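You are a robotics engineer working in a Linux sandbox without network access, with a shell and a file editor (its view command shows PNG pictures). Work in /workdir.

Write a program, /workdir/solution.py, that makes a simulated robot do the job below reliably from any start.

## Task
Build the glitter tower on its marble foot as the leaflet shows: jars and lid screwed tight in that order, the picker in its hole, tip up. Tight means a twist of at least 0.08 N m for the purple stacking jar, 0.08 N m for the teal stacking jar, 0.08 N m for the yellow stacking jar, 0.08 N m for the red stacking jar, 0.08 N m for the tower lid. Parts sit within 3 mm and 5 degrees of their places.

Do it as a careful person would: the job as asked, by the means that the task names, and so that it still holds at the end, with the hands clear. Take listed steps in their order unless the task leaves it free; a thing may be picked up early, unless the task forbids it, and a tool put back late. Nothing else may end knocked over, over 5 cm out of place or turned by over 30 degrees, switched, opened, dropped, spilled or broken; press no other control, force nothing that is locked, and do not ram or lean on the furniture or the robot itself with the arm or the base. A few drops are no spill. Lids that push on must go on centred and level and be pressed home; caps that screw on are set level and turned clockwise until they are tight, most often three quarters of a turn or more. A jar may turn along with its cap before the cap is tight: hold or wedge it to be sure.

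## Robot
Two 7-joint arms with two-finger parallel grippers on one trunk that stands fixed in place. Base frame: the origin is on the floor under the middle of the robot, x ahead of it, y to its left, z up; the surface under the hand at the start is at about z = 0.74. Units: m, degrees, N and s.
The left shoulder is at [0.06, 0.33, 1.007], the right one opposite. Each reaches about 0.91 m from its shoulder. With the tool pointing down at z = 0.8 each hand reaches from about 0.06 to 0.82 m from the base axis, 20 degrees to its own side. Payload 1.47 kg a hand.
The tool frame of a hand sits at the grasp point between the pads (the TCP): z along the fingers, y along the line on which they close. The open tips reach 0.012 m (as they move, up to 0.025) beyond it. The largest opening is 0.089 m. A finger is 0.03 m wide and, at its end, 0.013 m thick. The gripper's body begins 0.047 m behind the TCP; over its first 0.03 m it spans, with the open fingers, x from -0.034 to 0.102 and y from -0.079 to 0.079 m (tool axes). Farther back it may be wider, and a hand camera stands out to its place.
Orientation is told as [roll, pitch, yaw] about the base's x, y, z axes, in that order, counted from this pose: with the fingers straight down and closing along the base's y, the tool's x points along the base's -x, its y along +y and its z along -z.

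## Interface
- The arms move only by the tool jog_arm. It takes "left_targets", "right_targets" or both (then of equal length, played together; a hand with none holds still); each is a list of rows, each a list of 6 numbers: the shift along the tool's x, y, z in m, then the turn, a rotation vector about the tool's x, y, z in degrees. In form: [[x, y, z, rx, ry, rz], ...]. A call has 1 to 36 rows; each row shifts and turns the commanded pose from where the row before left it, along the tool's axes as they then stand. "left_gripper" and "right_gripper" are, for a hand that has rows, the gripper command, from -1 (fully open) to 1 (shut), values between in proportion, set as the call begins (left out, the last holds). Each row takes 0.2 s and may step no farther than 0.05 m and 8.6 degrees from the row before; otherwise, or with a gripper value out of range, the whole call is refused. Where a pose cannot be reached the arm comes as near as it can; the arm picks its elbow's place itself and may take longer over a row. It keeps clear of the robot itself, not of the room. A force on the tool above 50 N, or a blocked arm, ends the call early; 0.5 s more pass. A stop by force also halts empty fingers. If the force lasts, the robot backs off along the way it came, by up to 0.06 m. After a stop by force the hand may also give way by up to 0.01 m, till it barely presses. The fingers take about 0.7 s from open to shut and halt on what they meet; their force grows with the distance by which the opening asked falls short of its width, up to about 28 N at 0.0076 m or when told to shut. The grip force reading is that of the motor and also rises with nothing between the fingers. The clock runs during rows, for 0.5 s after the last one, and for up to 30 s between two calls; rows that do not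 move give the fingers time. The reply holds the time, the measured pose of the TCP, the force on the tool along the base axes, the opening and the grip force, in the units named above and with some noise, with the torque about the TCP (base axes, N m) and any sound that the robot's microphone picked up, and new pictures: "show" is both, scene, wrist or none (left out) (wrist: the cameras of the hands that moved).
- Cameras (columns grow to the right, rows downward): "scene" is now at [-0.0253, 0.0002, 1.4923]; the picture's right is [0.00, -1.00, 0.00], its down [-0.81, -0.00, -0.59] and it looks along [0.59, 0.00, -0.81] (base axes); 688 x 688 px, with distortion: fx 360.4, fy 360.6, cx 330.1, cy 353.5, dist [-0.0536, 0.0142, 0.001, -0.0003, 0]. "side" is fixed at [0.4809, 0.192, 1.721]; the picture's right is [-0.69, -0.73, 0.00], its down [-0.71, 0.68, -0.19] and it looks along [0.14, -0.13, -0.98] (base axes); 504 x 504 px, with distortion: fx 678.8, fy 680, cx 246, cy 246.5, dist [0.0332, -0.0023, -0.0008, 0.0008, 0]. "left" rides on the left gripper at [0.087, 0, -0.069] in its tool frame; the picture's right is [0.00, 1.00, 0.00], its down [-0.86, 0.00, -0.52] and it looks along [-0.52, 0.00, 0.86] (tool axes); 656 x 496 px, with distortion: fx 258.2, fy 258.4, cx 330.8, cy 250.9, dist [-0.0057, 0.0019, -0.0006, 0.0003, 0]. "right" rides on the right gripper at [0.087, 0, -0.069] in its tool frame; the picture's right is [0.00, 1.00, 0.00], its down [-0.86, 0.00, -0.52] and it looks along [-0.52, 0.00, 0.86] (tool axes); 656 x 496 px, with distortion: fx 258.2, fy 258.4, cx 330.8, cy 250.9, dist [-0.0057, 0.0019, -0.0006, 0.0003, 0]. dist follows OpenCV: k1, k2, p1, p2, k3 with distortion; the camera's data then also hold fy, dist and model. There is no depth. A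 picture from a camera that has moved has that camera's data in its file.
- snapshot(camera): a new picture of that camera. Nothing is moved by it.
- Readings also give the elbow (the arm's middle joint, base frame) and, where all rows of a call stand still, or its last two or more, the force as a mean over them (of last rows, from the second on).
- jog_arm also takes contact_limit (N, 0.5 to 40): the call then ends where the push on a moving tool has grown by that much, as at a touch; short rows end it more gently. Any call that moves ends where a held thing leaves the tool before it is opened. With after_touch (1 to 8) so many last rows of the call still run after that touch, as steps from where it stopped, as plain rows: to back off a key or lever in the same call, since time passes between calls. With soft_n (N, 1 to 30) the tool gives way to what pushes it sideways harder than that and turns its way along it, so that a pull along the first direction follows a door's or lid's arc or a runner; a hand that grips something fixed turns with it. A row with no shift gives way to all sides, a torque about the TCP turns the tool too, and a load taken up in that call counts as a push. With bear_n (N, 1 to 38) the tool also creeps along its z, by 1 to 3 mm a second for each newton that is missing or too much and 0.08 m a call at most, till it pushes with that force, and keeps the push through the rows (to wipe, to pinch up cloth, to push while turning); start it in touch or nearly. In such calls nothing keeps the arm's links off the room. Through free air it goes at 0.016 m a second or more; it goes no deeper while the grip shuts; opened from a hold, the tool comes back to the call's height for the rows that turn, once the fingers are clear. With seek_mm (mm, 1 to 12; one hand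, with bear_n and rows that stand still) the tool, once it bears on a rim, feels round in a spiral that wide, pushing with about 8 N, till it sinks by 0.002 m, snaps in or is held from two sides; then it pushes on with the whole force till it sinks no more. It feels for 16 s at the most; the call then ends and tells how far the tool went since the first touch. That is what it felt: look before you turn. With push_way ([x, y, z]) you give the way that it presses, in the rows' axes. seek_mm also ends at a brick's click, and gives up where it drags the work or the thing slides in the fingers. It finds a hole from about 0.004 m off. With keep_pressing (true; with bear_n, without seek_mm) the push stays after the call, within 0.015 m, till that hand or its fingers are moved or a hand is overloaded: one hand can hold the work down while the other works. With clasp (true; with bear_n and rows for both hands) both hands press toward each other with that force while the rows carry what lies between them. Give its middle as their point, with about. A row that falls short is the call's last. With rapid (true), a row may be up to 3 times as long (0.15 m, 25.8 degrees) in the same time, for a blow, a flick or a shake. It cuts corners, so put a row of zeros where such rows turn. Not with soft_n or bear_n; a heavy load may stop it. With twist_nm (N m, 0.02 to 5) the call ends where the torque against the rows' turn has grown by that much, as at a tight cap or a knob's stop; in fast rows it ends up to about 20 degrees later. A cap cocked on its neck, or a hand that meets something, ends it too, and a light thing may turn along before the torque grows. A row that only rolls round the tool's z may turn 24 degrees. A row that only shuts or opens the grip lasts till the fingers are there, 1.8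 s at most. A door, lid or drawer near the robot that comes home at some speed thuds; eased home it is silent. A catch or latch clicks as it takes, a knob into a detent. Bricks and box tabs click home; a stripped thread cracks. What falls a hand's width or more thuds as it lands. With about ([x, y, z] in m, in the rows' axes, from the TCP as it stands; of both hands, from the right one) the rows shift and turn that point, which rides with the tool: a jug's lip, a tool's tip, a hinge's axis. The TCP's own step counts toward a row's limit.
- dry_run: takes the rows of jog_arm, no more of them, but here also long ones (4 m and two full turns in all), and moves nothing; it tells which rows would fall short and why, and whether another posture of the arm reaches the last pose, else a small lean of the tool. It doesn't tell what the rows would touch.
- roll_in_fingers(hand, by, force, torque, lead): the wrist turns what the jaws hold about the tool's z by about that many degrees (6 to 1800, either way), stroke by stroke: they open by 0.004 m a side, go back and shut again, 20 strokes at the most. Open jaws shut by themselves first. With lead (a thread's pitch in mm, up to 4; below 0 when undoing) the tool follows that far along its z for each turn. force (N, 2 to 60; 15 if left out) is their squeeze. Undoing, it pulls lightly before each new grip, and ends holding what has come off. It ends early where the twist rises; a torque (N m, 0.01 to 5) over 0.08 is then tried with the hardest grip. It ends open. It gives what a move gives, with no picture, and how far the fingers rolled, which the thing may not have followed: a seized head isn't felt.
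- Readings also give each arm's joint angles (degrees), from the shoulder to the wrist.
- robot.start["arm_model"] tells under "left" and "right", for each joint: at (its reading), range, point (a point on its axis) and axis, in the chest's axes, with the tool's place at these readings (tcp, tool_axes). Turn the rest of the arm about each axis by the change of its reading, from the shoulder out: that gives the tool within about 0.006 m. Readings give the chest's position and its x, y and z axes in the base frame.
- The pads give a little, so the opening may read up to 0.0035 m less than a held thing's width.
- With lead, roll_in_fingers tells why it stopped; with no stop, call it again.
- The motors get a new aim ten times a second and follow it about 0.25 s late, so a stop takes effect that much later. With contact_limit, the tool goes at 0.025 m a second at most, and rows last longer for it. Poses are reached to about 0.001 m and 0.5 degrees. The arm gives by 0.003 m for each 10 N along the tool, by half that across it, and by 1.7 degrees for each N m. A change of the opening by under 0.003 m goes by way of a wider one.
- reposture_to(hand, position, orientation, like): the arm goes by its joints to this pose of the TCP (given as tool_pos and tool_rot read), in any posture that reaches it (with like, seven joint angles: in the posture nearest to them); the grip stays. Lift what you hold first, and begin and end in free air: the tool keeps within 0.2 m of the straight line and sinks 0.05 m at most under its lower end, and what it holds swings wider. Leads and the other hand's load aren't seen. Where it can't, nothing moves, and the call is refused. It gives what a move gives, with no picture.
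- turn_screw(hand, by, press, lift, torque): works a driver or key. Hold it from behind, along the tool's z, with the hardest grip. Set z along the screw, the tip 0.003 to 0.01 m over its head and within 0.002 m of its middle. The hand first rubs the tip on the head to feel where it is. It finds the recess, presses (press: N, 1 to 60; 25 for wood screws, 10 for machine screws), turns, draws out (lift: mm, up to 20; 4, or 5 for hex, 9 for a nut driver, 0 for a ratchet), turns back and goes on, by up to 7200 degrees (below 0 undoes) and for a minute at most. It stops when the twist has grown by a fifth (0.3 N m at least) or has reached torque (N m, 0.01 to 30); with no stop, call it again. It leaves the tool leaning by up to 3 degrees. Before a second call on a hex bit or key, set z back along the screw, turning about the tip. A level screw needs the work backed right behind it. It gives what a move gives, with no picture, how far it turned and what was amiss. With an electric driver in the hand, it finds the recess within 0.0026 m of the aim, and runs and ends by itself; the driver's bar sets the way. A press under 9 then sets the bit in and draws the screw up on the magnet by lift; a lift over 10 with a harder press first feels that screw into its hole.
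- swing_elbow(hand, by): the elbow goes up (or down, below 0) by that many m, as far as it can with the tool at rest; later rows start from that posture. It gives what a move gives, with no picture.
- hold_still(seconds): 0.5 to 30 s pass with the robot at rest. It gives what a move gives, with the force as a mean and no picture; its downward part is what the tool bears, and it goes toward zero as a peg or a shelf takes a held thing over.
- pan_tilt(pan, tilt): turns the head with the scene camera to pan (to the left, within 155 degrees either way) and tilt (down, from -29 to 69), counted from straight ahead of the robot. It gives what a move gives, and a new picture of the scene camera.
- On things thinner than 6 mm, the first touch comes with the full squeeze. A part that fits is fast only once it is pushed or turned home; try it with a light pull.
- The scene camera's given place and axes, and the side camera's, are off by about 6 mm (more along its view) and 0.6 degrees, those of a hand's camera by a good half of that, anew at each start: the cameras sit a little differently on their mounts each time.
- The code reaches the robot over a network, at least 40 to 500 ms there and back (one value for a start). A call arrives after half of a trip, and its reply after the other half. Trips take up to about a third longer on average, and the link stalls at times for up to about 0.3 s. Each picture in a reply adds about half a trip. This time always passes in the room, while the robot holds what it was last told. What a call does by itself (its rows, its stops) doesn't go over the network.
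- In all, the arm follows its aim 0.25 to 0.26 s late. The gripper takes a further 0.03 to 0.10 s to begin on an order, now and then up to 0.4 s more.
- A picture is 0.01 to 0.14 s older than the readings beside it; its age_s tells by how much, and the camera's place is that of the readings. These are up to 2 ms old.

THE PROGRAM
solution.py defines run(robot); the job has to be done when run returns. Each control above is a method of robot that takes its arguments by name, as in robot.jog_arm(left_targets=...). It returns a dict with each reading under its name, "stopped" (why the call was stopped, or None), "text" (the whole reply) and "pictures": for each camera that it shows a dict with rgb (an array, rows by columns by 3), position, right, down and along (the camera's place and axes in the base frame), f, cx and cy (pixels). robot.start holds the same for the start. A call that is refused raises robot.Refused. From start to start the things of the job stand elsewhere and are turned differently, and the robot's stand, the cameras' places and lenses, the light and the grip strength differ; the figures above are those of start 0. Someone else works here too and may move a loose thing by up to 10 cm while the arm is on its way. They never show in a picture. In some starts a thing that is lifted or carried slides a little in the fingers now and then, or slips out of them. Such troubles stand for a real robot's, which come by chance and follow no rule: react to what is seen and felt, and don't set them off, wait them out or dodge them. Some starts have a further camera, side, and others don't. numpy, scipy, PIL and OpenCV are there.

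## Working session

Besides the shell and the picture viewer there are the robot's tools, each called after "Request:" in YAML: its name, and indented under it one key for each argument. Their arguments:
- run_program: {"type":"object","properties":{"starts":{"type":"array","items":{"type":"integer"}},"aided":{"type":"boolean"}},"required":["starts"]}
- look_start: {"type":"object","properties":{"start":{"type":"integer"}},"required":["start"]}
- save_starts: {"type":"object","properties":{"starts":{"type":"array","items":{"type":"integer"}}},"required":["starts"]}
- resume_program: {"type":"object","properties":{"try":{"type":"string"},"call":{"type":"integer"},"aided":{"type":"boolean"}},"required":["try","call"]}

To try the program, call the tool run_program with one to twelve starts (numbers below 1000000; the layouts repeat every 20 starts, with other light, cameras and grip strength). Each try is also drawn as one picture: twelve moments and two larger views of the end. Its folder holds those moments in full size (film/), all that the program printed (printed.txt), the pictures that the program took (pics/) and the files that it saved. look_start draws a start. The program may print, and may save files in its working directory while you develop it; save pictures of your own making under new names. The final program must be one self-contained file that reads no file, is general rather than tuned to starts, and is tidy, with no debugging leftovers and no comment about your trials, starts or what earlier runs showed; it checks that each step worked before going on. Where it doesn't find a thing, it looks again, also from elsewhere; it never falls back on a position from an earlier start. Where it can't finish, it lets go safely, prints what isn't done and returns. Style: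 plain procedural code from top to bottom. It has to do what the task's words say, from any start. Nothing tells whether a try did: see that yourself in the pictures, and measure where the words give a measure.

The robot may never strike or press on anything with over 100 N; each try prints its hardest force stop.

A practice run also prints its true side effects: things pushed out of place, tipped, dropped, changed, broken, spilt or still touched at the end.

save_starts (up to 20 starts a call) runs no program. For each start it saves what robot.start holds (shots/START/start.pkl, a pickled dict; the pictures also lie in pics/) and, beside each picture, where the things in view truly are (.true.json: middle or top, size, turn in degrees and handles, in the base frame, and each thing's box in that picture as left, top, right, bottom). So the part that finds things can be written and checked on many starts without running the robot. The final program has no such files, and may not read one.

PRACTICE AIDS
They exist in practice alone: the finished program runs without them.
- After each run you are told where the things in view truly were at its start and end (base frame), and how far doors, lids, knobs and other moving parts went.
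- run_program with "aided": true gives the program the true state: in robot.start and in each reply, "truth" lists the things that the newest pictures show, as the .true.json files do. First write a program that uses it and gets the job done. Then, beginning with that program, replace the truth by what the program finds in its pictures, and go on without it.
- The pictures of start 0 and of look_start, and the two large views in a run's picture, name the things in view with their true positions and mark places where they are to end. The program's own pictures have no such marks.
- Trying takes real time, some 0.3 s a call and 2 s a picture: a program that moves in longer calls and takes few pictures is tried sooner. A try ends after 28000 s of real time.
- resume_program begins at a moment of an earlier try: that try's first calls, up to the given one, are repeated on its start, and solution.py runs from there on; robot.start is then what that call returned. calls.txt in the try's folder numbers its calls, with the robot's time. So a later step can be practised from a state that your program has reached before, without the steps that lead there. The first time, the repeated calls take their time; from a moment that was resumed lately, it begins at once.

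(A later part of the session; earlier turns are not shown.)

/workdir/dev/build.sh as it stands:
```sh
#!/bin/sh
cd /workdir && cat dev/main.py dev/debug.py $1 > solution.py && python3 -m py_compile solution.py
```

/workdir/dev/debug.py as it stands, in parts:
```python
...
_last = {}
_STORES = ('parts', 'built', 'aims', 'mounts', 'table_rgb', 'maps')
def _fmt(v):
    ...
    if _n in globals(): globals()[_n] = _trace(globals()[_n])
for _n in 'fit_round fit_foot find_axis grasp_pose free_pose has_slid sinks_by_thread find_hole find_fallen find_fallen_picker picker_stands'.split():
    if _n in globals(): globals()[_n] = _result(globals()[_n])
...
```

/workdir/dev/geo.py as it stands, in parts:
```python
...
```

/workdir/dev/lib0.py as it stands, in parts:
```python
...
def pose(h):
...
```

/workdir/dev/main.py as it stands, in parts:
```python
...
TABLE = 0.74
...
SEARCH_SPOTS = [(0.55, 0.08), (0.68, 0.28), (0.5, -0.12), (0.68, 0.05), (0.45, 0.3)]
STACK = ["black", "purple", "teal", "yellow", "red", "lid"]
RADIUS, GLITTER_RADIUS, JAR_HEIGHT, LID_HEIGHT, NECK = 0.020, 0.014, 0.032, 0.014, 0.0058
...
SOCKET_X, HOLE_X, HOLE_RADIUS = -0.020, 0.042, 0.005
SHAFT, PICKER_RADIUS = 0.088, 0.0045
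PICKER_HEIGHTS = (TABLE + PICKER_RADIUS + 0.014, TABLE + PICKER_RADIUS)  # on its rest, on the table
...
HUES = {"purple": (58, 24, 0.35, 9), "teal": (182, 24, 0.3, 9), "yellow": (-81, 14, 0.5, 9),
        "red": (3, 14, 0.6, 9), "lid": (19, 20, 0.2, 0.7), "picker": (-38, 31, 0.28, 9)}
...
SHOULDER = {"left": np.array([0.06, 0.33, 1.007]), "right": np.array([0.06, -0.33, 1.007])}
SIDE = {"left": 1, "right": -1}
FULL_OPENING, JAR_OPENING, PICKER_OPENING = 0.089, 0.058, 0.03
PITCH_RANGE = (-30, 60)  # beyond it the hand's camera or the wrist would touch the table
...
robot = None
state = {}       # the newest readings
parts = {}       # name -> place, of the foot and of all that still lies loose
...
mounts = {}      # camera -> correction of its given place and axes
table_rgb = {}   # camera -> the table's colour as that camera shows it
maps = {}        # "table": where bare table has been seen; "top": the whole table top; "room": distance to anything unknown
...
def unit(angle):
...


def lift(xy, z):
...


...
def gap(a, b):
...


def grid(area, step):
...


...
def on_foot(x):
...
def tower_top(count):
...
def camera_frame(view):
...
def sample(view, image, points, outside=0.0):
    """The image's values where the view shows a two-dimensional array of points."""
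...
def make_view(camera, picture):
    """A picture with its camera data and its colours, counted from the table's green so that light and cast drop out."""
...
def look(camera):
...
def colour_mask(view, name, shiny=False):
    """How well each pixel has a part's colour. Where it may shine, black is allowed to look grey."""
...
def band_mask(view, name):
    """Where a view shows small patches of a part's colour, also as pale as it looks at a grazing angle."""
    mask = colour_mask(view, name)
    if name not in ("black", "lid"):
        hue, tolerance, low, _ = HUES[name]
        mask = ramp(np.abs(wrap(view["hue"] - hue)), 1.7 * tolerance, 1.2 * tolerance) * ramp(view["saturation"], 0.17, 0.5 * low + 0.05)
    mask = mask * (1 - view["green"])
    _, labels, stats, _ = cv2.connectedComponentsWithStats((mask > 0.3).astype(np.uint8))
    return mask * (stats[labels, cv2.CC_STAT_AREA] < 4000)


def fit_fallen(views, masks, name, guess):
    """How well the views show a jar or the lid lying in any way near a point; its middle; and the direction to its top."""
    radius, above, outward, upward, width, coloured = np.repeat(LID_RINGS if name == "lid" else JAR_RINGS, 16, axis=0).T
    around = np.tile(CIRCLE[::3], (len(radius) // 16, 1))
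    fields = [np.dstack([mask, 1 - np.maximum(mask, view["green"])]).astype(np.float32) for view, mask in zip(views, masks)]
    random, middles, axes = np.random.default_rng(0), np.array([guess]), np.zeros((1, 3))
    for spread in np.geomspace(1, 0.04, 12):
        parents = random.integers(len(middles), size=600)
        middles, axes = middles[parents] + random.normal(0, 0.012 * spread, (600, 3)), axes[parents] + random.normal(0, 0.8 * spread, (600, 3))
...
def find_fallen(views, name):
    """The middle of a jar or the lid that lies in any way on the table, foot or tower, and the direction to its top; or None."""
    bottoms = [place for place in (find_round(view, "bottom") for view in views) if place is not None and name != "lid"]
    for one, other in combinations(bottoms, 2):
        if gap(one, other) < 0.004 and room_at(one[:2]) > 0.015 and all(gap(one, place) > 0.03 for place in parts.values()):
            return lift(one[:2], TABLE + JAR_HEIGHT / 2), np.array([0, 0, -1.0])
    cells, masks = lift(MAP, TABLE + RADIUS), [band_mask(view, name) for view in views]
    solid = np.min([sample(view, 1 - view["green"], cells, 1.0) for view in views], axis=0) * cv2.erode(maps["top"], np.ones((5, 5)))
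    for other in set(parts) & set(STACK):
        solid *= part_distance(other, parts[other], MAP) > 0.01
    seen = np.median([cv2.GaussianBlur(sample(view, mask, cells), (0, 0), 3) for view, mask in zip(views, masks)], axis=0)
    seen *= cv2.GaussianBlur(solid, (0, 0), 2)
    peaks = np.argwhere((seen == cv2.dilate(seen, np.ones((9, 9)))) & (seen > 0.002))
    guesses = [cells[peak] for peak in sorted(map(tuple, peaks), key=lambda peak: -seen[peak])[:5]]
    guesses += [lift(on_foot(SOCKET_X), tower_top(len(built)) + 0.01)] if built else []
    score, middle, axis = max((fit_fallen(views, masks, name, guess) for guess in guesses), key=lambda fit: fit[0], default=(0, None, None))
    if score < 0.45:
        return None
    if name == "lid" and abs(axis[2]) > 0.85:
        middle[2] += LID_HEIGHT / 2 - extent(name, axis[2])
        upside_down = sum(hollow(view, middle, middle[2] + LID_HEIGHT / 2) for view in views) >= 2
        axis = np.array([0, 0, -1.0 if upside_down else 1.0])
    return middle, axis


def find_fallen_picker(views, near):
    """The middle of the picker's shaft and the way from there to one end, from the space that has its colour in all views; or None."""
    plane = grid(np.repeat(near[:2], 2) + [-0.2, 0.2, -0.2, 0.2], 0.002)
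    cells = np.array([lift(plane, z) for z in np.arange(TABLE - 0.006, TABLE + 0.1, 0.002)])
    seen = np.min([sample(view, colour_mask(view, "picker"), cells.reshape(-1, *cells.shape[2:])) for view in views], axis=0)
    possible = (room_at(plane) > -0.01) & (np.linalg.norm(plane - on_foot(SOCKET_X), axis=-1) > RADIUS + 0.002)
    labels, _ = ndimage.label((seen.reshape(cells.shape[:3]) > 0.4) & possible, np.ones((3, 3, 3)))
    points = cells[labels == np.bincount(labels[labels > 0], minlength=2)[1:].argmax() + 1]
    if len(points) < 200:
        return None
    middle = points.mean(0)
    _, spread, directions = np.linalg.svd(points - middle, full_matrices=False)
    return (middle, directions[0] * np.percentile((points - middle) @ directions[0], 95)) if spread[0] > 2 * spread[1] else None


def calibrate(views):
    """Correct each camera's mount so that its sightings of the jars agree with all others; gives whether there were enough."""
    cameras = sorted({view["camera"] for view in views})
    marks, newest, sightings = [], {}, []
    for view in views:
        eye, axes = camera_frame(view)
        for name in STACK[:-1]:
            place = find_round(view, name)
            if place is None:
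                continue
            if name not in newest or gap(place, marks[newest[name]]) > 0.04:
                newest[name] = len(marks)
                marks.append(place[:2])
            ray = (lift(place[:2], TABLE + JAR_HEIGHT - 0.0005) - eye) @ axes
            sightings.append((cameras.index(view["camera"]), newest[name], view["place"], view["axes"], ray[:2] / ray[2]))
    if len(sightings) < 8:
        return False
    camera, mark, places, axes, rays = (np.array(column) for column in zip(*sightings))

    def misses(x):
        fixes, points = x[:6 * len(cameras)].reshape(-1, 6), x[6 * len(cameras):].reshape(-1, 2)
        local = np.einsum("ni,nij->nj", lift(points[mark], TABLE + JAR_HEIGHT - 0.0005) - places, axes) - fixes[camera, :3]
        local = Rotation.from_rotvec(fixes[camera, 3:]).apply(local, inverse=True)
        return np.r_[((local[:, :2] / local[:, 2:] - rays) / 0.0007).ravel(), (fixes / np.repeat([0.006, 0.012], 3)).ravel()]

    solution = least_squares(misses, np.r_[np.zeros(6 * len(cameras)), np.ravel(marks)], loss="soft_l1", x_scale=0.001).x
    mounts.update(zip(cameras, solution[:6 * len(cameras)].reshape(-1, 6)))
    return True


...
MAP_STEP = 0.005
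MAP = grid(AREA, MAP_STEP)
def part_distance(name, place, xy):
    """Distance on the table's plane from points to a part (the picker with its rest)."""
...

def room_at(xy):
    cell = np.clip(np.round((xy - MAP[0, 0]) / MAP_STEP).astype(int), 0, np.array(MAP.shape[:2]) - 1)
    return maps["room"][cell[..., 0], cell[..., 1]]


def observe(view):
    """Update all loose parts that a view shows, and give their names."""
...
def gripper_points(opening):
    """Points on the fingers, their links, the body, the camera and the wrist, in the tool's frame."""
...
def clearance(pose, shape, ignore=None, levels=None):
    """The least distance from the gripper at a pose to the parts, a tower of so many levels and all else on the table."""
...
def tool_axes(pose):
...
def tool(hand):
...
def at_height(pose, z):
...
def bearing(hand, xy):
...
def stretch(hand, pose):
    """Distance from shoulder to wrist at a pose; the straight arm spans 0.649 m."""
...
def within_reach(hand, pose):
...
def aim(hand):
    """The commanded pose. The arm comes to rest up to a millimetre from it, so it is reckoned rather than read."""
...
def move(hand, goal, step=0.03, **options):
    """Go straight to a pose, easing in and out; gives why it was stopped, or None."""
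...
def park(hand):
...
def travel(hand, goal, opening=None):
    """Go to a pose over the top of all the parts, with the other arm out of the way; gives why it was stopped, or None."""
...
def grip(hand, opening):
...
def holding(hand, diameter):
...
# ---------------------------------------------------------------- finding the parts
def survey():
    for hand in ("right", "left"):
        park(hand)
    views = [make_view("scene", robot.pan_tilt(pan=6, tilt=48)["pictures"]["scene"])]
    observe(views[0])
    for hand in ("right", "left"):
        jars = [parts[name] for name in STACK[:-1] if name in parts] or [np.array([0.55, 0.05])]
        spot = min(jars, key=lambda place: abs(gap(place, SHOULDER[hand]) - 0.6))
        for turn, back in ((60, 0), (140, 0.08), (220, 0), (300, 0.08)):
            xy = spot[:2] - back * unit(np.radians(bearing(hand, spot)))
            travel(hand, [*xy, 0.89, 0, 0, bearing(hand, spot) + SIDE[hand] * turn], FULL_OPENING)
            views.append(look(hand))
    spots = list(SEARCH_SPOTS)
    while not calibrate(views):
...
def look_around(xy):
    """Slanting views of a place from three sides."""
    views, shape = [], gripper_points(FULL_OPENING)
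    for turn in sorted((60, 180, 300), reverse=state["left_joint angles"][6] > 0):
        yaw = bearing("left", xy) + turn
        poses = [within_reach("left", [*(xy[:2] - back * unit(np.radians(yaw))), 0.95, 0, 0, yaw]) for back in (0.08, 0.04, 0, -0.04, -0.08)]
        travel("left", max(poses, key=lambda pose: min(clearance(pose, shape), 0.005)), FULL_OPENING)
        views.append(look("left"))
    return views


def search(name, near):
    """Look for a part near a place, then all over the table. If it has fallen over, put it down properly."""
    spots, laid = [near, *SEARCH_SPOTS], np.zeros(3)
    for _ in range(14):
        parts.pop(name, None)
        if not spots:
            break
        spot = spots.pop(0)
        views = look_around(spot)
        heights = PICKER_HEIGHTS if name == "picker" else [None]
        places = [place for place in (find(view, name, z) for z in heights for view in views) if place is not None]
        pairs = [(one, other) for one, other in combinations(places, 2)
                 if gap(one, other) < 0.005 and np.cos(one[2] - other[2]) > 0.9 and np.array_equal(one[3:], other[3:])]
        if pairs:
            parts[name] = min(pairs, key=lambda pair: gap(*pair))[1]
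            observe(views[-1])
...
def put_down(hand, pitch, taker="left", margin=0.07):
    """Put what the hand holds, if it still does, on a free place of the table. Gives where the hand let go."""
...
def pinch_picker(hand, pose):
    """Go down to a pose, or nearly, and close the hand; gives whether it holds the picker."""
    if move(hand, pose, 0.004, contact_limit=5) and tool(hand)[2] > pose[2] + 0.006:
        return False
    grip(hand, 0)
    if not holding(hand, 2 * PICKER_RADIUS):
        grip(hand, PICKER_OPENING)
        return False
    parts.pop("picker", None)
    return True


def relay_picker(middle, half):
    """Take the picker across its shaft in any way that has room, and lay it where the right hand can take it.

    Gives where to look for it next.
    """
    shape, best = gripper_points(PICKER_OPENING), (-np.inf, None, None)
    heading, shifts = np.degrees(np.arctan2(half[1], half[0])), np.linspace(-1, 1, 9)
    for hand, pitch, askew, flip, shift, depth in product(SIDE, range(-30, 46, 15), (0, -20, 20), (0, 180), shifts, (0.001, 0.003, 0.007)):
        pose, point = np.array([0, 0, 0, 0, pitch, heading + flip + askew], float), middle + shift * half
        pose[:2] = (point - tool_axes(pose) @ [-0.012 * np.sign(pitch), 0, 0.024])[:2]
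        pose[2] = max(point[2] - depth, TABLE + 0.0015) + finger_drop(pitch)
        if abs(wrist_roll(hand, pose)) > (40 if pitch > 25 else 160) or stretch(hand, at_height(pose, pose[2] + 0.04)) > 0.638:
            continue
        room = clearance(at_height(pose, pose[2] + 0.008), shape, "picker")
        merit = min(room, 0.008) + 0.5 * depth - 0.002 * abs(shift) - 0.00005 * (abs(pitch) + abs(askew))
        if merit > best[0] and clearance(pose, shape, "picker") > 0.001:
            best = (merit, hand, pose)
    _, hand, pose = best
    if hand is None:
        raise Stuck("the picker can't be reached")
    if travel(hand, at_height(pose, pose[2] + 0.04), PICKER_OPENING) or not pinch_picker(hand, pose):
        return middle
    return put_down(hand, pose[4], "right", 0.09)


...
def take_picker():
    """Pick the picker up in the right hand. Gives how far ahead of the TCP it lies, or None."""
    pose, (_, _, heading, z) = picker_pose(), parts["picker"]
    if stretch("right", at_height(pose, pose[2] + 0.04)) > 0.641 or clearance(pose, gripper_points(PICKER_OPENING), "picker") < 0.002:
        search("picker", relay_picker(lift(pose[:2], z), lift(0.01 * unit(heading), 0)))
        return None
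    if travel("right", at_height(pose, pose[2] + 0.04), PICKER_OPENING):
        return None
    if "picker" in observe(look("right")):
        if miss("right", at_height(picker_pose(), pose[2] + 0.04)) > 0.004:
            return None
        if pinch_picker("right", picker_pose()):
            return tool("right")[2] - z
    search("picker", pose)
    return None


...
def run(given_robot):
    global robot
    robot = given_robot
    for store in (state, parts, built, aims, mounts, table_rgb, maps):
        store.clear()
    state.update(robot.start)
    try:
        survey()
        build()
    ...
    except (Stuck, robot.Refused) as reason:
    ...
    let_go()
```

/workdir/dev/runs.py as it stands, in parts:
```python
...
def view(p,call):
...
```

```bash
cd /workdir; cp dev/main.py dev/main_v5.py; python3 - <<'EOF'
import re
p='dev/main.py'; s=open(p).read()
def rep(a,b,n=1):
    global s
    assert s.count(a)==n, (s.count(a), a)
    s=s.replace(a,b)

rep('''table_rgb = {}   # camera''','''fumbles = []     # points at which the fingers failed to close on the picker
table_rgb = {}   # camera''')
rep('(state, parts, built, aims, mounts, table_rgb, maps)','(state, parts, built, aims, mounts, fumbles, table_rgb, maps)')

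rep('''    if name not in ("black", "lid"):
        hue, tolerance, low, _ = HUES[name]''','''    if name in STACK[1:-1]:
        hue, tolerance, low, _ = HUES[name]''')

rep('''def fit_fallen(views, masks, name, guess):''','''def behind_tower(view, points):
    """Whether the tower hides each of the points in a view."""
    rays, axis = camera_frame(view)[0] - points, on_foot(SOCKET_X)
    share = np.clip(((axis - points[..., :2]) * rays[..., :2]).sum(-1) / ((rays[..., :2] ** 2).sum(-1) + 1e-9), 0, 1)
    nearest = points + share[..., None] * rays
    return (np.linalg.norm(nearest[..., :2] - axis, axis=-1) < RADIUS + 0.002) & (nearest[..., 2] < tower_top(len(built)) + 0.02)


def likely_spots(views, name):
    """Where the views show a part's colour on something that is on the table and is no other part; the likeliest first."""
    cells = lift(MAP, TABLE + RADIUS)
    solid = np.min([sample(view, 1 - view["green"], cells, 1.0) for view in views], axis=0) * cv2.erode(maps["top"], np.ones((5, 5)))
    solid *= maps["room"] > -0.025
    for other in set(parts) & set(STACK):
        solid *= part_distance(other, parts[other], MAP) > 0.01
    if built:
        solid *= ~np.all([behind_tower(view, cells) for view in views], axis=0)
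    seen = np.median([cv2.GaussianBlur(sample(view, band_mask(view, name), cells), (0, 0), 3) for view in views], axis=0)
    seen *= cv2.GaussianBlur(solid, (0, 0), 2)
    peaks = np.argwhere((seen == cv2.dilate(seen, np.ones((9, 9)))) & (seen > 0.002))
    return [cells[peak] for peak in sorted(map(tuple, peaks), key=lambda peak: -seen[peak])]


def fit_fallen(views, masks, name, guess):''')

a=s.index('    cells, masks = lift(MAP, TABLE + RADIUS), [band_mask'); b=s.index('    guesses += [lift(on_foot(SOCKET_X), tower_top')
s=s[:a]+'    masks, guesses = [band_mask(view, name) for view in views], likely_spots(views, name)[:5]\n'+s[b:]

a=s.index('    plane = grid(np.repeat(near[:2], 2)'); b=s.index('def calibrate(views)')
s=s[:a]+'''    plane = grid(np.repeat(near[:2], 2) + [-0.16, 0.16, -0.16, 0.16], 0.002)
    cells = np.array([lift(plane, z) for z in np.arange(TABLE - 0.006, TABLE + 0.1, 0.002)])
    flat = cells.reshape(-1, *cells.shape[2:])
    orange = np.array([sample(view, colour_mask(view, "picker"), flat) > 0.4 for view in views])
    hidden = np.array([behind_tower(view, flat) for view in views])
    seen = (orange | hidden).all(0) & ((orange & ~hidden).sum(0) >= 2)
    possible = (room_at(plane) > -0.015) & (map_at(cv2.erode(maps["top"], np.ones((5, 5))), plane) > 0)
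    labels, count = ndimage.label(seen.reshape(cells.shape[:3]) & possible, np.ones((3, 3, 3)))
    sizes = np.bincount(labels.ravel())
    for label in sorted(range(1, count + 1), key=lambda label: -sizes[label])[:3]:
        points = cells[labels == label]
        if len(points) < 200:
            break
        middle = points.mean(0)
        _, spread, directions = np.linalg.svd(points - middle, full_matrices=False)
        half = np.percentile((points - middle) @ directions[0], 95)
        if spread[0] > 2 * spread[1] and half < 0.052:
            return middle, directions[0] * half
    return None


'''+s[b:]

rep('''def room_at(xy):
    cell = np.clip(np.round((xy - MAP[0, 0]) / MAP_STEP).astype(int), 0, np.array(MAP.shape[:2]) - 1)
    return maps["room"][cell[..., 0], cell[..., 1]]
''','''def map_at(values, xy):
    cell = np.clip(np.round((xy - MAP[0, 0]) / MAP_STEP).astype(int), 0, np.array(MAP.shape[:2]) - 1)
    return values[cell[..., 0], cell[..., 1]]


def room_at(xy):
    return map_at(maps["room"], xy)
''')

rep('''def survey():
    for hand in ("right", "left"):
        park(hand)
    views = [make_view("scene", robot.pan_tilt(pan=6, tilt=48)["pictures"]["scene"])]
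    observe(views[0])
''','''def overview():
    """The head's view of the whole table, with both arms out of the way."""
    for hand in sorted(SIDE, key=lambda hand: tool(hand)[2]):
        park(hand)
    return make_view("scene", robot.pan_tilt(pan=6, tilt=48)["pictures"]["scene"])


def survey():
    views = [overview()]
    observe(views[0])
''')
s=s.replace('''    for hand in sorted(SIDE, key=lambda hand: tool(hand)[2]):
        park(hand)''','''    for hand in ("right", "left"):
        park(hand)''')

rep('''    views, shape = [], gripper_points(FULL_OPENING)
    for turn in sorted((60, 180, 300), reverse=state["left_joint angles"][6] > 0):
        yaw = bearing("left", xy) + turn
        poses = [within_reach("left", [*(xy[:2] - back * unit(np.radians(yaw))), 0.95, 0, 0, yaw]) for back in (0.08, 0.04, 0, -0.04, -0.08)]
        travel("left", max(poses, key=lambda pose: min(clearance(pose, shape), 0.005)), FULL_OPENING)
        views.append(look("left"))
''','''    hand = "left" if gap(xy, SHOULDER["left"]) < max(0.76, gap(xy, SHOULDER["right"])) else "right"
    views, shape = [], gripper_points(FULL_OPENING)
    for turn in sorted((60, 180, 300), reverse=state[hand + "_joint angles"][6] > 0):
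        yaw = bearing(hand, xy) + SIDE[hand] * turn
        poses = [within_reach(hand, [*(xy[:2] - back * unit(np.radians(yaw))), 0.95, 0, 0, yaw]) for back in (0.08, 0.04, 0, -0.04, -0.08)]
        travel(hand, max(poses, key=lambda pose: min(clearance(pose, shape), 0.005)), FULL_OPENING)
        views.append(look(hand))
''')

rep('''    spots, laid = [near, *SEARCH_SPOTS], np.zeros(3)
    for _ in range(14):
        parts.pop(name, None)
        if not spots:
            break
''','''    spots, widened, laid = [near], False, np.zeros(3)
    for _ in range(16):
        parts.pop(name, None)
        if not spots and widened:
            break
        if not spots:
            spots, widened = likely_spots([overview()], name)[:3] + SEARCH_SPOTS, True
''')

rep('''    if move(hand, pose, 0.004, contact_limit=5) and tool(hand)[2] > pose[2] + 0.006:
        return False
    grip(hand, 0)
    if not holding(hand, 2 * PICKER_RADIUS):
        grip(hand, PICKER_OPENING)
        return False
    parts.pop("picker", None)
    return True
''','''    if not move(hand, pose, 0.004, contact_limit=5) or tool(hand)[2] < pose[2] + 0.006:
        grip(hand, 0)
        if holding(hand, 2 * PICKER_RADIUS):
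            parts.pop("picker", None)
            return True
        grip(hand, PICKER_OPENING)
    fumbles.append(pose[:3] + 0.02 * tool_axes(pose)[:, 2])
    return False


def fumbled(point):
    return any(gap(point, other) < 0.01 for other in fumbles)
''')
rep('''        room = clearance(at_height(pose, pose[2] + 0.008), shape, "picker")
        merit = min(room, 0.008) + 0.5 * depth - 0.002 * abs(shift) - 0.00005 * (abs(pitch) + abs(askew))
''','''        room = clearance(at_height(pose, pose[2] + 0.008), shape, "picker")
        merit = min(room, 0.008) + 0.5 * depth - 0.002 * abs(shift) - 0.00005 * (abs(pitch) + abs(askew)) - 0.02 * fumbled(point)
''')
rep('''    if stretch("right", at_height(pose, pose[2] + 0.04)) > 0.641 or clearance(pose, gripper_points(PICKER_OPENING), "picker") < 0.002:
        search("picker", relay_picker(lift(pose[:2], z), lift(0.01 * unit(heading), 0)))
''','''    cramped = clearance(pose, gripper_points(PICKER_OPENING), "picker") < 0.002
    if cramped or fumbled(pose) or stretch("right", at_height(pose, pose[2] + 0.04)) > 0.641:
        search("picker", relay_picker(lift(pose[:2], z), lift((0.03 if fumbled(pose) else 0.01) * unit(heading), 0)))
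''')
open(p,'w').write(s)
d=open('dev/debug.py').read()
d=d.replace("'mounts', 'table_rgb'","'mounts', 'fumbles', 'table_rgb'").replace("find_fallen_picker picker_stands'","find_fallen_picker picker_stands likely_spots'")
open('dev/debug.py','w').write(d)
EOF
cat dev/runs.py; ls runs | tail -30; grep -n "def free_pose" -A22 dev/main.py
```

```text
import glob,re,pickle,sys,json,cv2,numpy as np
sys.path.insert(0,'/workdir/dev')
from geo import load
import main as m
from mont import mont
def rdir(p): return sorted(glob.glob('/workdir/runs/'+p+'*'),key=len)[0]+'/'
def pics(p):
    R=rdir(p); fs=[f for f in sorted(glob.glob(R+'pics/*.png'),key=lambda f:int(f.split('/')[-1].split('_')[0])) if '/000_' not in f]
    calls=[int(re.search(r'#(\d+)',l).group(1)) for l in open(R+'trace.txt') if re.search(r'#\d+ +(snap|pan_) ',l)]
    return dict(zip(calls,fs))
def restore(p,call=10**9):
    R=rdir(p); fs=sorted(glob.glob(R+'state_*.pkl'),key=lambda f:int(f.split('_')[-1][:-4]))
    if not fs:
        for n in ('parts','built','aims','mounts','table_rgb','maps'): getattr(m,n).clear()
        l=[x for x in open(R+'trace.txt') if '= mounts' in x][0]
        m.mounts.update({k:np.r_[np.array(v[:3])/1000,np.radians(v[3:])] for k,v in eval(l.split('= mounts')[1]).items()})
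        for c in sorted(pics(p))[:9]: m.observe(view(p,c))
        return
    f=([f for f in fs if int(f.split('_')[-1][:-4])<=call] or fs[:1])[-1]
    for n,v in pickle.load(open(f,'rb')).items():
        s=getattr(m,n); s.clear(); (s.extend if isinstance(v,list) else s.update)(v)
def view(p,call):
    f=pics(p)[call]; v=m.make_view(f.split('_')[-1][:-4],load(f)); v['file']=f; return v
def px(v,P):
    H,W=v['white'].shape; U,V=np.meshgrid(np.arange(W,dtype=np.float32),np.arange(H,dtype=np.float32))
    P=np.atleast_2d(P); return np.stack([m.sample(v,U,P[None])[0],m.sample(v,V,P[None])[0]],-1)
def crop(v,P,r=70,k=4,marks=(),gain=1.3):
    rgb=cv2.copyMakeBorder(cv2.imread(v['file']),r,r,r,r,0).astype(np.float32); c=px(v,P)[0].astype(int)
    im=cv2.resize(np.clip(rgb[c[1]:c[1]+2*r,c[0]:c[0]+2*r]*gain,0,255).astype(np.uint8),None,fx=k,fy=k,interpolation=cv2.INTER_CUBIC)
    for pts,col in marks:
        for q in px(v,pts): cv2.circle(im,tuple(((q-c+r+.5)*k).astype(int).tolist()),1,col,-1)
    return im
025_start17
025_start2
025_start6
025_start7
025_start8
025_start9
026_start0
026_start1
026_start10
026_start11
026_start13
026_start15
026_start18
026_start19
026_start3
026_start4
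026_start5
026_start8
027_start13
027_start18
027_start20
027_start22
027_start26
027_start27
027_start29
027_start32
027_start34
027_start36
027_start37
027_start38
933:def free_pose(hand, pitch, taker, margin):
934-    """The hand's pose over a bare place of the table, where the taker can get at a part straight from above."""
935-    bare = cv2.distanceTransform(maps["table"], cv2.DIST_L2, 5) * MAP_STEP
936-    for name, place in parts.items():
937-        bare = np.minimum(bare, part_distance(name, place, MAP))
938-    if built:
939-        bare = np.minimum(bare, np.linalg.norm(MAP - on_foot(SOCKET_X), axis=-1) - 0.065)
940-    reach = {side: np.linalg.norm(MAP - SHOULDER[side][:2], axis=-1) for side in SIDE}
941-    merit = np.minimum(bare, margin) - 0.03 * np.linalg.norm(MAP - tool(hand)[:2], axis=-1)
942-    merit[(reach[taker] > 0.66) | (np.minimum(reach[taker], reach[hand]) < 0.45) | (reach[hand] > 0.72)] = -1
943-    choices = []
944-    for _ in range(15):
945-        cell = np.unravel_index(merit.argmax(), merit.shape)
946-        pose, room = best_pose(hand, MAP[cell], TABLE + 0.003, [pitch], JAR_OPENING, None, wish=wrist_roll(hand, tool(hand)))
947-        choices.append((min(room, 0.012, bare[cell] - 0.03), pose))
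948-        merit[np.linalg.norm(MAP - MAP[cell], axis=-1) < 0.035] = -1
949-    return max(choices, key=lambda choice: choice[0])[1]
950-
951-
952-def put_down(hand, pitch, taker="left", margin=0.07):
953-    """Put what the hand holds, if it still does, on a free place of the table. Gives where the hand let go."""
954-    for _ in range(3):
955-        if loaded(hand) and not travel(hand, at_height(free_pose(hand, pitch, taker, margin), TABLE + 0.055)):
```

```bash
cd /workdir; python3 - <<'EOF'
p='dev/main.py'; s=open(p).read()
def rep(a,b,n=1):
    global s
    assert s.count(a)==n, (s.count(a), a)
    s=s.replace(a,b)
rep('''    choices = []
    for _ in range(15):''','''    choices = [(-0.5, aim(hand))]
    for _ in range(15):''')
open(p,'w').write(s)
EOF
sh dev/build.sh dev/x3.py
```

```text
(no output)
```

Request:
run_program:
  starts: [18,20,29,37]
  aided: true

```text
start 18: the program ran to its end; ended at 798 s after 469 calls; force stops 0; side effects: none; picture: runs/028_start18/film.png
truly, at the start (base frame, m): marble foot middle [0.488, 0.048, 0.751], turned -104.0 degrees; black stacking jar middle [0.561, -0.216, 0.756], turned 43.0 degrees; gem picker middle [0.38, -0.123, 0.758], turned -120.0 degrees; purple stacking jar middle [0.556, -0.088, 0.756], turned 67.0 degrees; teal stacking jar middle [0.617, 0.132, 0.756], turned 117.0 degrees; yellow stacking jar middle [0.611, -0.038, 0.756], turned 168.0 degrees; red stacking jar middle [0.814, 0.152, 0.756], turned -57.0 degrees; tower lid middle [0.597, 0.219, 0.747], turned -158.0 degrees; picker rest middle [0.372, -0.118, 0.749], turned -120.0 degrees; glitter tower leaflet middle [0.856, -0.189, 0.873], turned -127.0 degrees
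truly, at the end (base frame, m): marble foot middle [0.489, 0.047, 0.751], turned -104.0 degrees; black stacking jar middle [0.493, 0.067, 0.769], turned 39.0 degrees; gem picker middle [0.478, 0.006, 0.802], turned -150.0 degrees; purple stacking jar middle [0.493, 0.067, 0.795], turned -129.0 degrees; teal stacking jar middle [0.493, 0.067, 0.821], turned -97.0 degrees; yellow stacking jar middle [0.493, 0.067, 0.848], turned -30.0 degrees; red stacking jar middle [0.493, 0.067, 0.874], turned 93.0 degrees; tower lid middle [0.493, 0.067, 0.891], turned 0.0 degrees
Done: the tower is screwed together and the picker stands in its hole.
cpu 690 47 built 6

start 20: the program ran to its end; ended at 663 s after 380 calls; force stops 0; side effects: none; picture: runs/028_start20/film.png
truly, at the start (base frame, m): marble foot middle [0.586, 0.036, 0.751], turned 107.0 degrees; black stacking jar middle [0.666, -0.048, 0.756], turned 24.0 degrees; gem picker middle [0.56, -0.111, 0.758], turned -147.0 degrees; purple stacking jar middle [0.574, 0.21, 0.756], turned -135.0 degrees; teal stacking jar middle [0.463, -0.042, 0.756], turned -117.0 degrees; yellow stacking jar middle [0.672, 0.194, 0.756], turned -79.0 degrees; red stacking jar middle [0.409, 0.018, 0.756], turned -154.0 degrees; tower lid middle [0.825, 0.184, 0.747], turned 106.0 degrees; picker rest middle [0.555, -0.103, 0.749], turned -147.0 degrees
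truly, at the end (base frame, m): marble foot middle [0.587, 0.035, 0.751], turned 108.0 degrees; black stacking jar middle [0.593, 0.015, 0.769], turned -14.0 degrees; gem picker middle [0.584, -0.065, 0.744], turned 54.0 degrees; purple stacking jar middle [0.593, 0.015, 0.795], turned 3.0 degrees; teal stacking jar middle [0.593, 0.015, 0.821], turned 142.0 degrees; yellow stacking jar middle [0.593, 0.015, 0.848], turned 133.0 degrees; red stacking jar middle [0.593, 0.015, 0.874], turned 29.0 degrees; tower lid middle [0.593, 0.015, 0.891], turned -125.0 degrees
Not done: picker not in place, because the picker can't be reached.
cpu 608 38 built 6

start 29: the program ran to its end; ended at 147 s after 78 calls; force stops 0; side effects: none; picture: runs/028_start29/film.png
truly, at the start (base frame, m): marble foot middle [0.59, 0.069, 0.751], turned -20.0 degrees; black stacking jar middle [0.709, -0.04, 0.756], turned -50.0 degrees; gem picker middle [0.538, -0.083, 0.758], turned -96.0 degrees; purple stacking jar middle [0.411, 0.009, 0.756], turned 176.0 degrees; teal stacking jar middle [0.664, 0.165, 0.756], turned -61.0 degrees; yellow stacking jar middle [0.695, -0.144, 0.756], turned -25.0 degrees; red stacking jar middle [0.736, 0.116, 0.756], turned -26.0 degrees; tower lid middle [0.782, 0.006, 0.747], turned 22.0 degrees; picker rest middle [0.528, -0.082, 0.749], turned -96.0 degrees
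truly, at the end (base frame, m): marble foot middle [0.59, 0.069, 0.751], turned -20.0 degrees; black stacking jar middle [0.491, -0.166, 0.756], turned -69.0 degrees; gem picker middle [0.575, -0.124, 0.744], turned 145.0 degrees; purple stacking jar middle [0.411, 0.009, 0.756], turned 176.0 degrees; teal stacking jar middle [0.664, 0.165, 0.756], turned -61.0 degrees; yellow stacking jar middle [0.789, -0.098, 0.76], turned 179.0 degrees; red stacking jar middle [0.736, 0.116, 0.756], turned -26.0 degrees; tower lid middle [0.782, 0.006, 0.747], turned 22.0 degrees
truly, parts that move: light switch rocker turns from -7 (shut) to 7 (open) degrees: 7 at the start, 7 to 7 on the way, 7 at the end
Not done: black, purple, teal, yellow, red, lid, picker not in place, because the fallen yellow part can't be reached.
cpu 148 26 built 0

start 37: the program ran to its end; ended at 1420 s after 859 calls; force stops 0; side effects: none; picture: runs/028_start37/film.png
truly, at the start (base frame, m): marble foot middle [0.578, 0.028, 0.751], turned 110.0 degrees; black stacking jar middle [0.648, -0.193, 0.756], turned -42.0 degrees; gem picker middle [0.552, -0.175, 0.758], turned -141.0 degrees; purple stacking jar middle [0.64, -0.096, 0.756], turned -42.0 degrees; teal stacking jar middle [0.701, 0.107, 0.756], turned -100.0 degrees; yellow stacking jar middle [0.479, -0.089, 0.756], turned 136.0 degrees; red stacking jar middle [0.534, -0.249, 0.756], turned 125.0 degrees; tower lid middle [0.818, 0.035, 0.747], turned -147.0 degrees; picker rest middle [0.546, -0.167, 0.749], turned -141.0 degrees
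truly, at the end (base frame, m): marble foot middle [0.581, 0.026, 0.751], turned 109.0 degrees; black stacking jar middle [0.587, 0.007, 0.769], turned -57.0 degrees; gem picker middle [0.457, -0.084, 0.797], turned -29.0 degrees; purple stacking jar middle [0.587, 0.007, 0.795], turned 121.0 degrees; teal stacking jar middle [0.587, 0.007, 0.821], turned 37.0 degrees; yellow stacking jar middle [0.587, 0.007, 0.848], turned 52.0 degrees; red stacking jar middle [0.587, 0.007, 0.874], turned -63.0 degrees; tower lid middle [0.587, 0.007, 0.891], turned 0.0 degrees
Not done: picker not in place, because the picker part was not found in a state to be taken.
cpu 1340 152 built 6
```

```bash
cd /workdir; grep -n "DROP\|TRUE\|> search\|> tumble\|find_fallen\|likely\|> take \|> bring\|> put_" runs/028_start29/trace.txt | cut -c1-220 | tail -50
```

```text
15:  14.5 #6      TRUE marble foot [0.59, 0.069, 0.751] 0 -20.0
16:  14.5 #6      TRUE black stacking jar [0.709, -0.04, 0.756] 0 -50.0
17:  14.5 #6      TRUE gem picker [0.538, -0.083, 0.758] 90 -96.0
18:  14.5 #6      TRUE purple stacking jar [0.411, 0.009, 0.756] 0 176.0
19:  14.5 #6      TRUE teal stacking jar [0.664, 0.165, 0.756] 0 -61.0
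20:  14.5 #6      TRUE yellow stacking jar [0.695, -0.144, 0.756] 0 -25.0
21:  14.5 #6      TRUE red stacking jar [0.736, 0.116, 0.756] 0 -26.0
22:  14.5 #6      TRUE tower lid [0.782, 0.006, 0.747] 0 22.0
23:  14.5 #6      TRUE picker rest [0.528, -0.082, 0.749] 0 -96.0
46:  37.5 #20      TRUE tiger nail tip [0.875, 0.341, 0.771] 0 -135.0
47:  37.5 #20      TRUE leopard nail tip [0.9, 0.366, 0.771] 0 -135.0
48:  37.5 #20      TRUE snake nail tip [0.925, 0.39, 0.771] 0 -135.0
49:  37.5 #20      TRUE tip holder [0.925, 0.39, 0.75] 0 -135.0
50:  37.5 #20      TRUE cheetah nail tip [0.95, 0.415, 0.771] 0 -135.0
51:  37.5 #20      TRUE zebra nail tip [0.974, 0.44, 0.771] 0 -135.0
153:  47.8 #29 > bring_foot_near
156:  47.8 #29 > bring_near black
158:  47.8 #29   > take left black [0.7096 -0.0403 0.7781 0.0000 15 145]
172:  71.7 #37   > put_aside left black 15.0000
173:  71.7 #37     > put_down left 15.0000
192:  83.5 #43 > bring_near yellow
194:  83.5 #43   > take left yellow [0.6943 -0.1436 0.7731 0.0000 25 138]
201:  88.4 #47        TRUE black stacking jar [0.491, -0.166, 0.756] 0 -69.0
209:  95.4 #51   > put_aside left yellow 25.0000
210:  95.4 #51     > put_down left 25.0000
217:  99.6 #53         DROP jar 0 [ 5.808e-01 -1.288e-01  8.206e-01 -2.000e-01  2.490e+01  1.323e+02]
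224: 105.6 #57     > search yellow [0.5420 -0.1272]
229: 110.9 #59          TRUE gem picker [0.575, -0.124, 0.744] 90 145.0
230: 110.9 #59          TRUE yellow stacking jar [0.789, -0.098, 0.76] 90 179.0
231: 110.9 #59          TRUE picker rest [0.528, -0.08, 0.749] 0 -92.0
267: 118.5 #65       = likely_spots ({..},{..},{..}) yellow -> ([0.7950 -0.1000 0.7600],[0.5750 -0.1200 0.7600])
268: 118.5 #65       = find_fallen ({..},{..},{..}) yellow -> ([0.7903 -0.0978 0.7600],[0.0310 0.9990 -0.0321])
311: 137.5 #76       = likely_spots ({..},{..},{..}) yellow -> ([0.7900 -0.1000 0.7600],[0.6050 -0.3800 0.7600],[0.8450 -0.3850 0.7600],[0.5850 -0.1250 0.7600])
312: 137.5 #76       = find_fallen ({..},{..},{..}) yellow -> ([0.7898 -0.0994 0.7600],[0.0575 0.9978 -0.0328])
313: 137.5 #76       > tumble yellow [0.7898 -0.0994 0.7600] [0.0575 0.9978 -0.0328]
```

View /workdir/runs/028_start29/film.png

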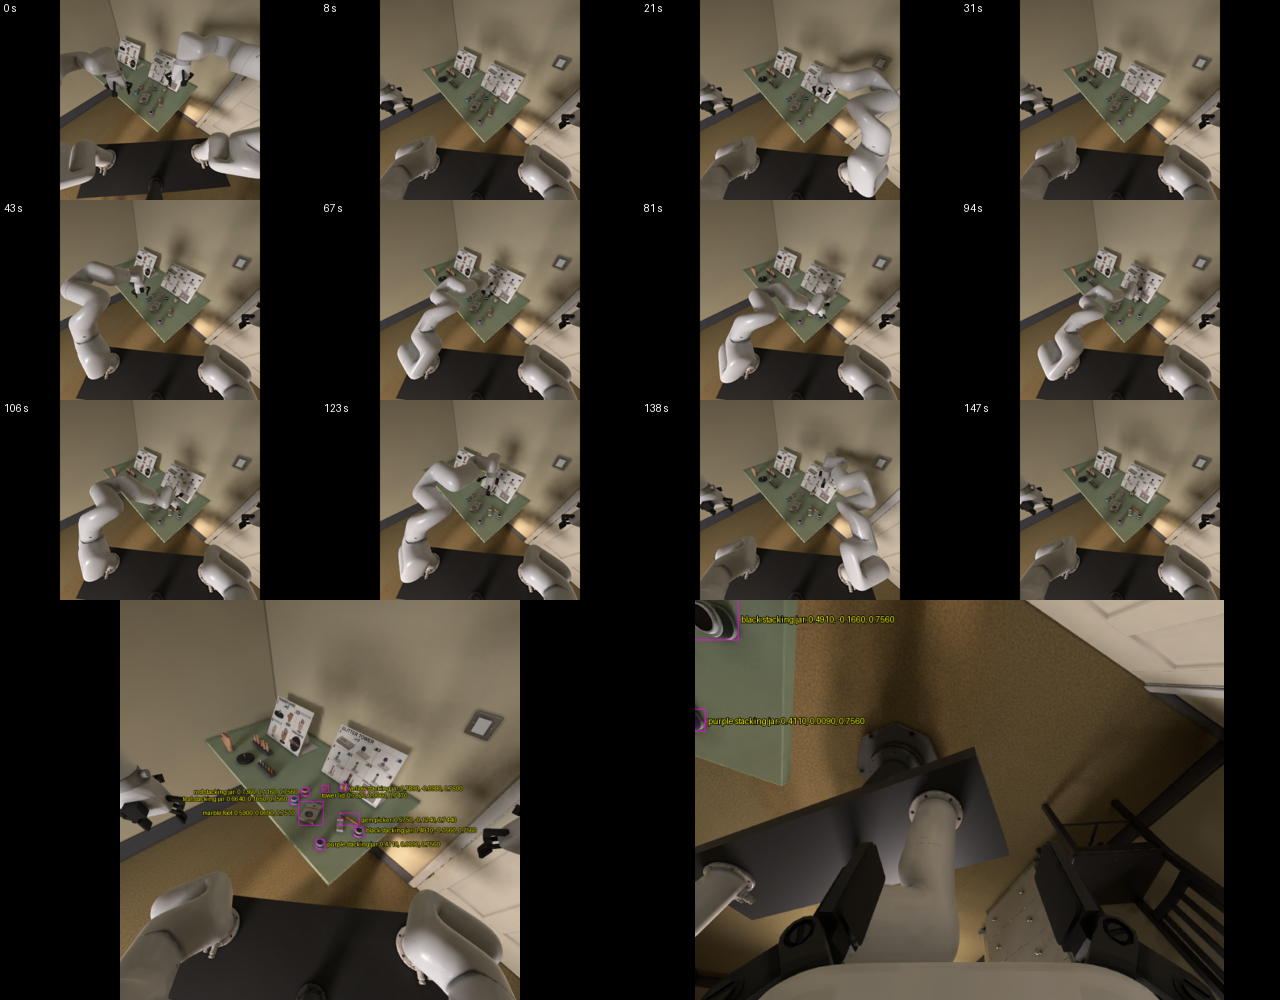

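```bash
cd /workdir; for r in 20 37; do echo == $r; sed -n '/> stand_picker/,$p' runs/028_start$r/trace.txt | grep  "DROP\|TRUE gem\|TRUE picker\|> search\|> relay\|< relay\|find_fallen\|likely\|< take_p\|> put_\|< hand_o\|< insert" | cut -c1-190 | head -48; done
```

```text
== 20
 621.8 #355   < take_picker 0.0174
 625.2 #357     DROP picker 6 [  0.5392  -0.0785   1.0084   0.       0.     -57.3   ]
 628.2 #359   < hand_over False
 636.0 #363        TRUE gem picker [0.584, -0.065, 0.744] 90 54.0
 636.0 #363        TRUE picker rest [0.554, -0.103, 0.749] 0 -147.0
 636.0 #363   > search picker [0.5308 -0.0679 1.0065 0.1000 -0.1000 -57]
 654.8 #378     > relay_picker [0.5693 -0.0545 0.7445] [0.0081 -0.0058 0.0000]
== 37
 811.4 #473   < take_picker 0.0154
 835.9 #483   < hand_over True
 837.0 #484     DROP picker 6 [ 5.0010e-01  2.3700e-02  1.0259e+00  3.3700e+01  0.0000e+00 -1.8000e+02]
 839.4 #486   < insert_picker False
 842.1 #489        TRUE gem picker [0.5, -0.01, 0.797] 0 0.0
 842.1 #489   > search picker [0.4991 0.0227 1.0255 27 0.1000 -180]
 858.8 #504     = find_fallen_picker ({..},{..},{..}) [0.4991 0.0227 1.0255 27 0.1000 -180] -> ([0.4987 -0.0100 0.7875],[0.0005 -0.0000 0.0265])
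 858.8 #504     > relay_picker [0.4987 -0.0100 0.7875] [0.0005 -0.0000 0.0265]
 872.2 #509       > put_down left 0.0000 right 0.0900
 882.5 #515     < relay_picker [0.4584 -0.0801]
 886.6 #519        TRUE gem picker [0.457, -0.08, 0.797] 0 0.0
 898.7 #529     = find_fallen_picker ({..},{..},{..}) [0.4584 -0.0801] -> ([0.4564 -0.0797 0.7861],[0.0002 -0.0002 0.0279])
 898.7 #529     > relay_picker [0.4564 -0.0797 0.7861] [0.0002 -0.0002 0.0279]
 914.5 #535       > put_down left 0.0000 right 0.0900
 919.4 #539     < relay_picker [0.4574 -0.0838]
 925.1 #544        TRUE gem picker [0.457, -0.083, 0.797] 0 0.0
 936.6 #554     = find_fallen_picker ({..},{..},{..}) [0.4574 -0.0838] -> ([0.4559 -0.0831 0.7875],[0.0001 -0.0004 0.0284])
 936.6 #554     > relay_picker [0.4559 -0.0831 0.7875] [0.0001 -0.0004 0.0284]
 951.3 #560       > put_down left 0.0000 right 0.0900
 956.0 #564     < relay_picker [0.4563 -0.0830]
 961.6 #569        TRUE gem picker [0.456, -0.084, 0.797] 0 -1.0
 973.0 #579     = find_fallen_picker ({..},{..},{..}) [0.4563 -0.0830] -> ([0.4555 -0.0837 0.7853],[-0.0001 0.0002 0.0287])
 973.0 #579     > relay_picker [0.4555 -0.0837 0.7853] [-0.0001 0.0002 0.0287]
 988.0 #585       > put_down left 0.0000 right 0.0900
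 992.7 #589     < relay_picker [0.4583 -0.0848]
 998.2 #594        TRUE gem picker [0.458, -0.085, 0.797] 0 -1.0
1010.0 #604     = find_fallen_picker ({..},{..},{..}) [0.4583 -0.0848] -> ([0.4572 -0.0846 0.7861],[0.0000 -0.0003 0.0279])
1010.0 #604     > relay_picker [0.4572 -0.0846 0.7861] [0.0000 -0.0003 0.0279]
1022.6 #609       > put_down left 0.0000 right 0.0900
1028.0 #613     < relay_picker [0.4584 -0.0842]
1031.9 #617        TRUE gem picker [0.459, -0.085, 0.797] 0 -13.0
1043.3 #627     = find_fallen_picker ({..},{..},{..}) [0.4584 -0.0842] -> ([0.4577 -0.0848 0.7846],[0.0001 0.0000 0.0294])
1043.3 #627     > relay_picker [0.4577 -0.0848 0.7846] [0.0001 0.0000 0.0294]
1055.4 #631     < relay_picker [0.4577 -0.0848 0.7846]
1072.8 #645     = find_fallen_picker ({..},{..},{..}) [0.4577 -0.0848 0.7846] -> ([0.4580 -0.0851 0.7861],[0.0001 -0.0001 0.0279])
1072.8 #645     > relay_picker [0.4580 -0.0851 0.7861] [0.0001 -0.0001 0.0279]
1089.5 #651       > put_down left 0.0000 right 0.0900
1094.8 #655     < relay_picker [0.4575 -0.0852]
1101.3 #660        TRUE gem picker [0.458, -0.086, 0.797] 0 -11.0
1113.0 #670     = find_fallen_picker ({..},{..},{..}) [0.4575 -0.0852] -> ([0.4576 -0.0860 0.7851],[-0.0000 -0.0000 0.0289])
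1113.0 #670     > relay_picker [0.4576 -0.0860 0.7851] [-0.0000 -0.0000 0.0289]
1127.1 #674     < relay_picker [0.4576 -0.0860 0.7851]
1144.8 #688     = find_fallen_picker ({..},{..},{..}) [0.4576 -0.0860 0.7851] -> ([0.4574 -0.0860 0.7857],[-0.0001 -0.0001 0.0284])
1144.8 #688     > relay_picker [0.4574 -0.0860 0.7857] [-0.0001 -0.0001 0.0284]
1161.1 #694       > put_down left 0.0000 right 0.0900
1166.2 #698     < relay_picker [0.4562 -0.0878]
1170.5 #702        TRUE gem picker [0.458, -0.087, 0.797] 0 -15.0
1182.0 #712     = find_fallen_picker ({..},{..},{..}) [0.4562 -0.0878] -> ([0.4573 -0.0866 0.7852],[-0.0001 0.0003 0.0288])
```

```bash
cd /workdir; python3 - <<'EOF'
p='dev/main.py'; s=open(p).read()
def rep(a,b,n=1):
    global s
    assert s.count(a)==n, (s.count(a), a)
    s=s.replace(a,b)
rep('''        merit = min(room, 0.008) + 0.5 * depth - 0.002 * abs(shift) - 0.00005 * (abs(pitch) + abs(askew)) - 0.02 * fumbled(point)
''','''        merit = min(room, 0.008) + 0.5 * depth + 0.2 * point[2] - 0.002 * abs(shift) - 0.00005 * (abs(pitch) + abs(askew)) - 0.02 * fumbled(point)
''')
rep('''    return put_down(hand, pose[4], "right", 0.09)
''','''    upright = abs(half[2]) > 2 * np.hypot(half[0], half[1])
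    return put_down(hand, PITCH_RANGE[1] if upright else pose[4], "right", 0.09)
''')
rep('''        search("picker", relay_picker(lift(pose[:2], z), lift((0.03 if fumbled(pose) else 0.01) * unit(heading), 0)))
''','''        between_posts = z == PICKER_HEIGHTS[0] and not fumbled(pose)
        search("picker", relay_picker(lift(pose[:2], z), lift((0.01 if between_posts else 0.035) * unit(heading), 0)))
''')
open(p,'w').write(s)
EOF
sh dev/build.sh
```

```text
(no output)
```

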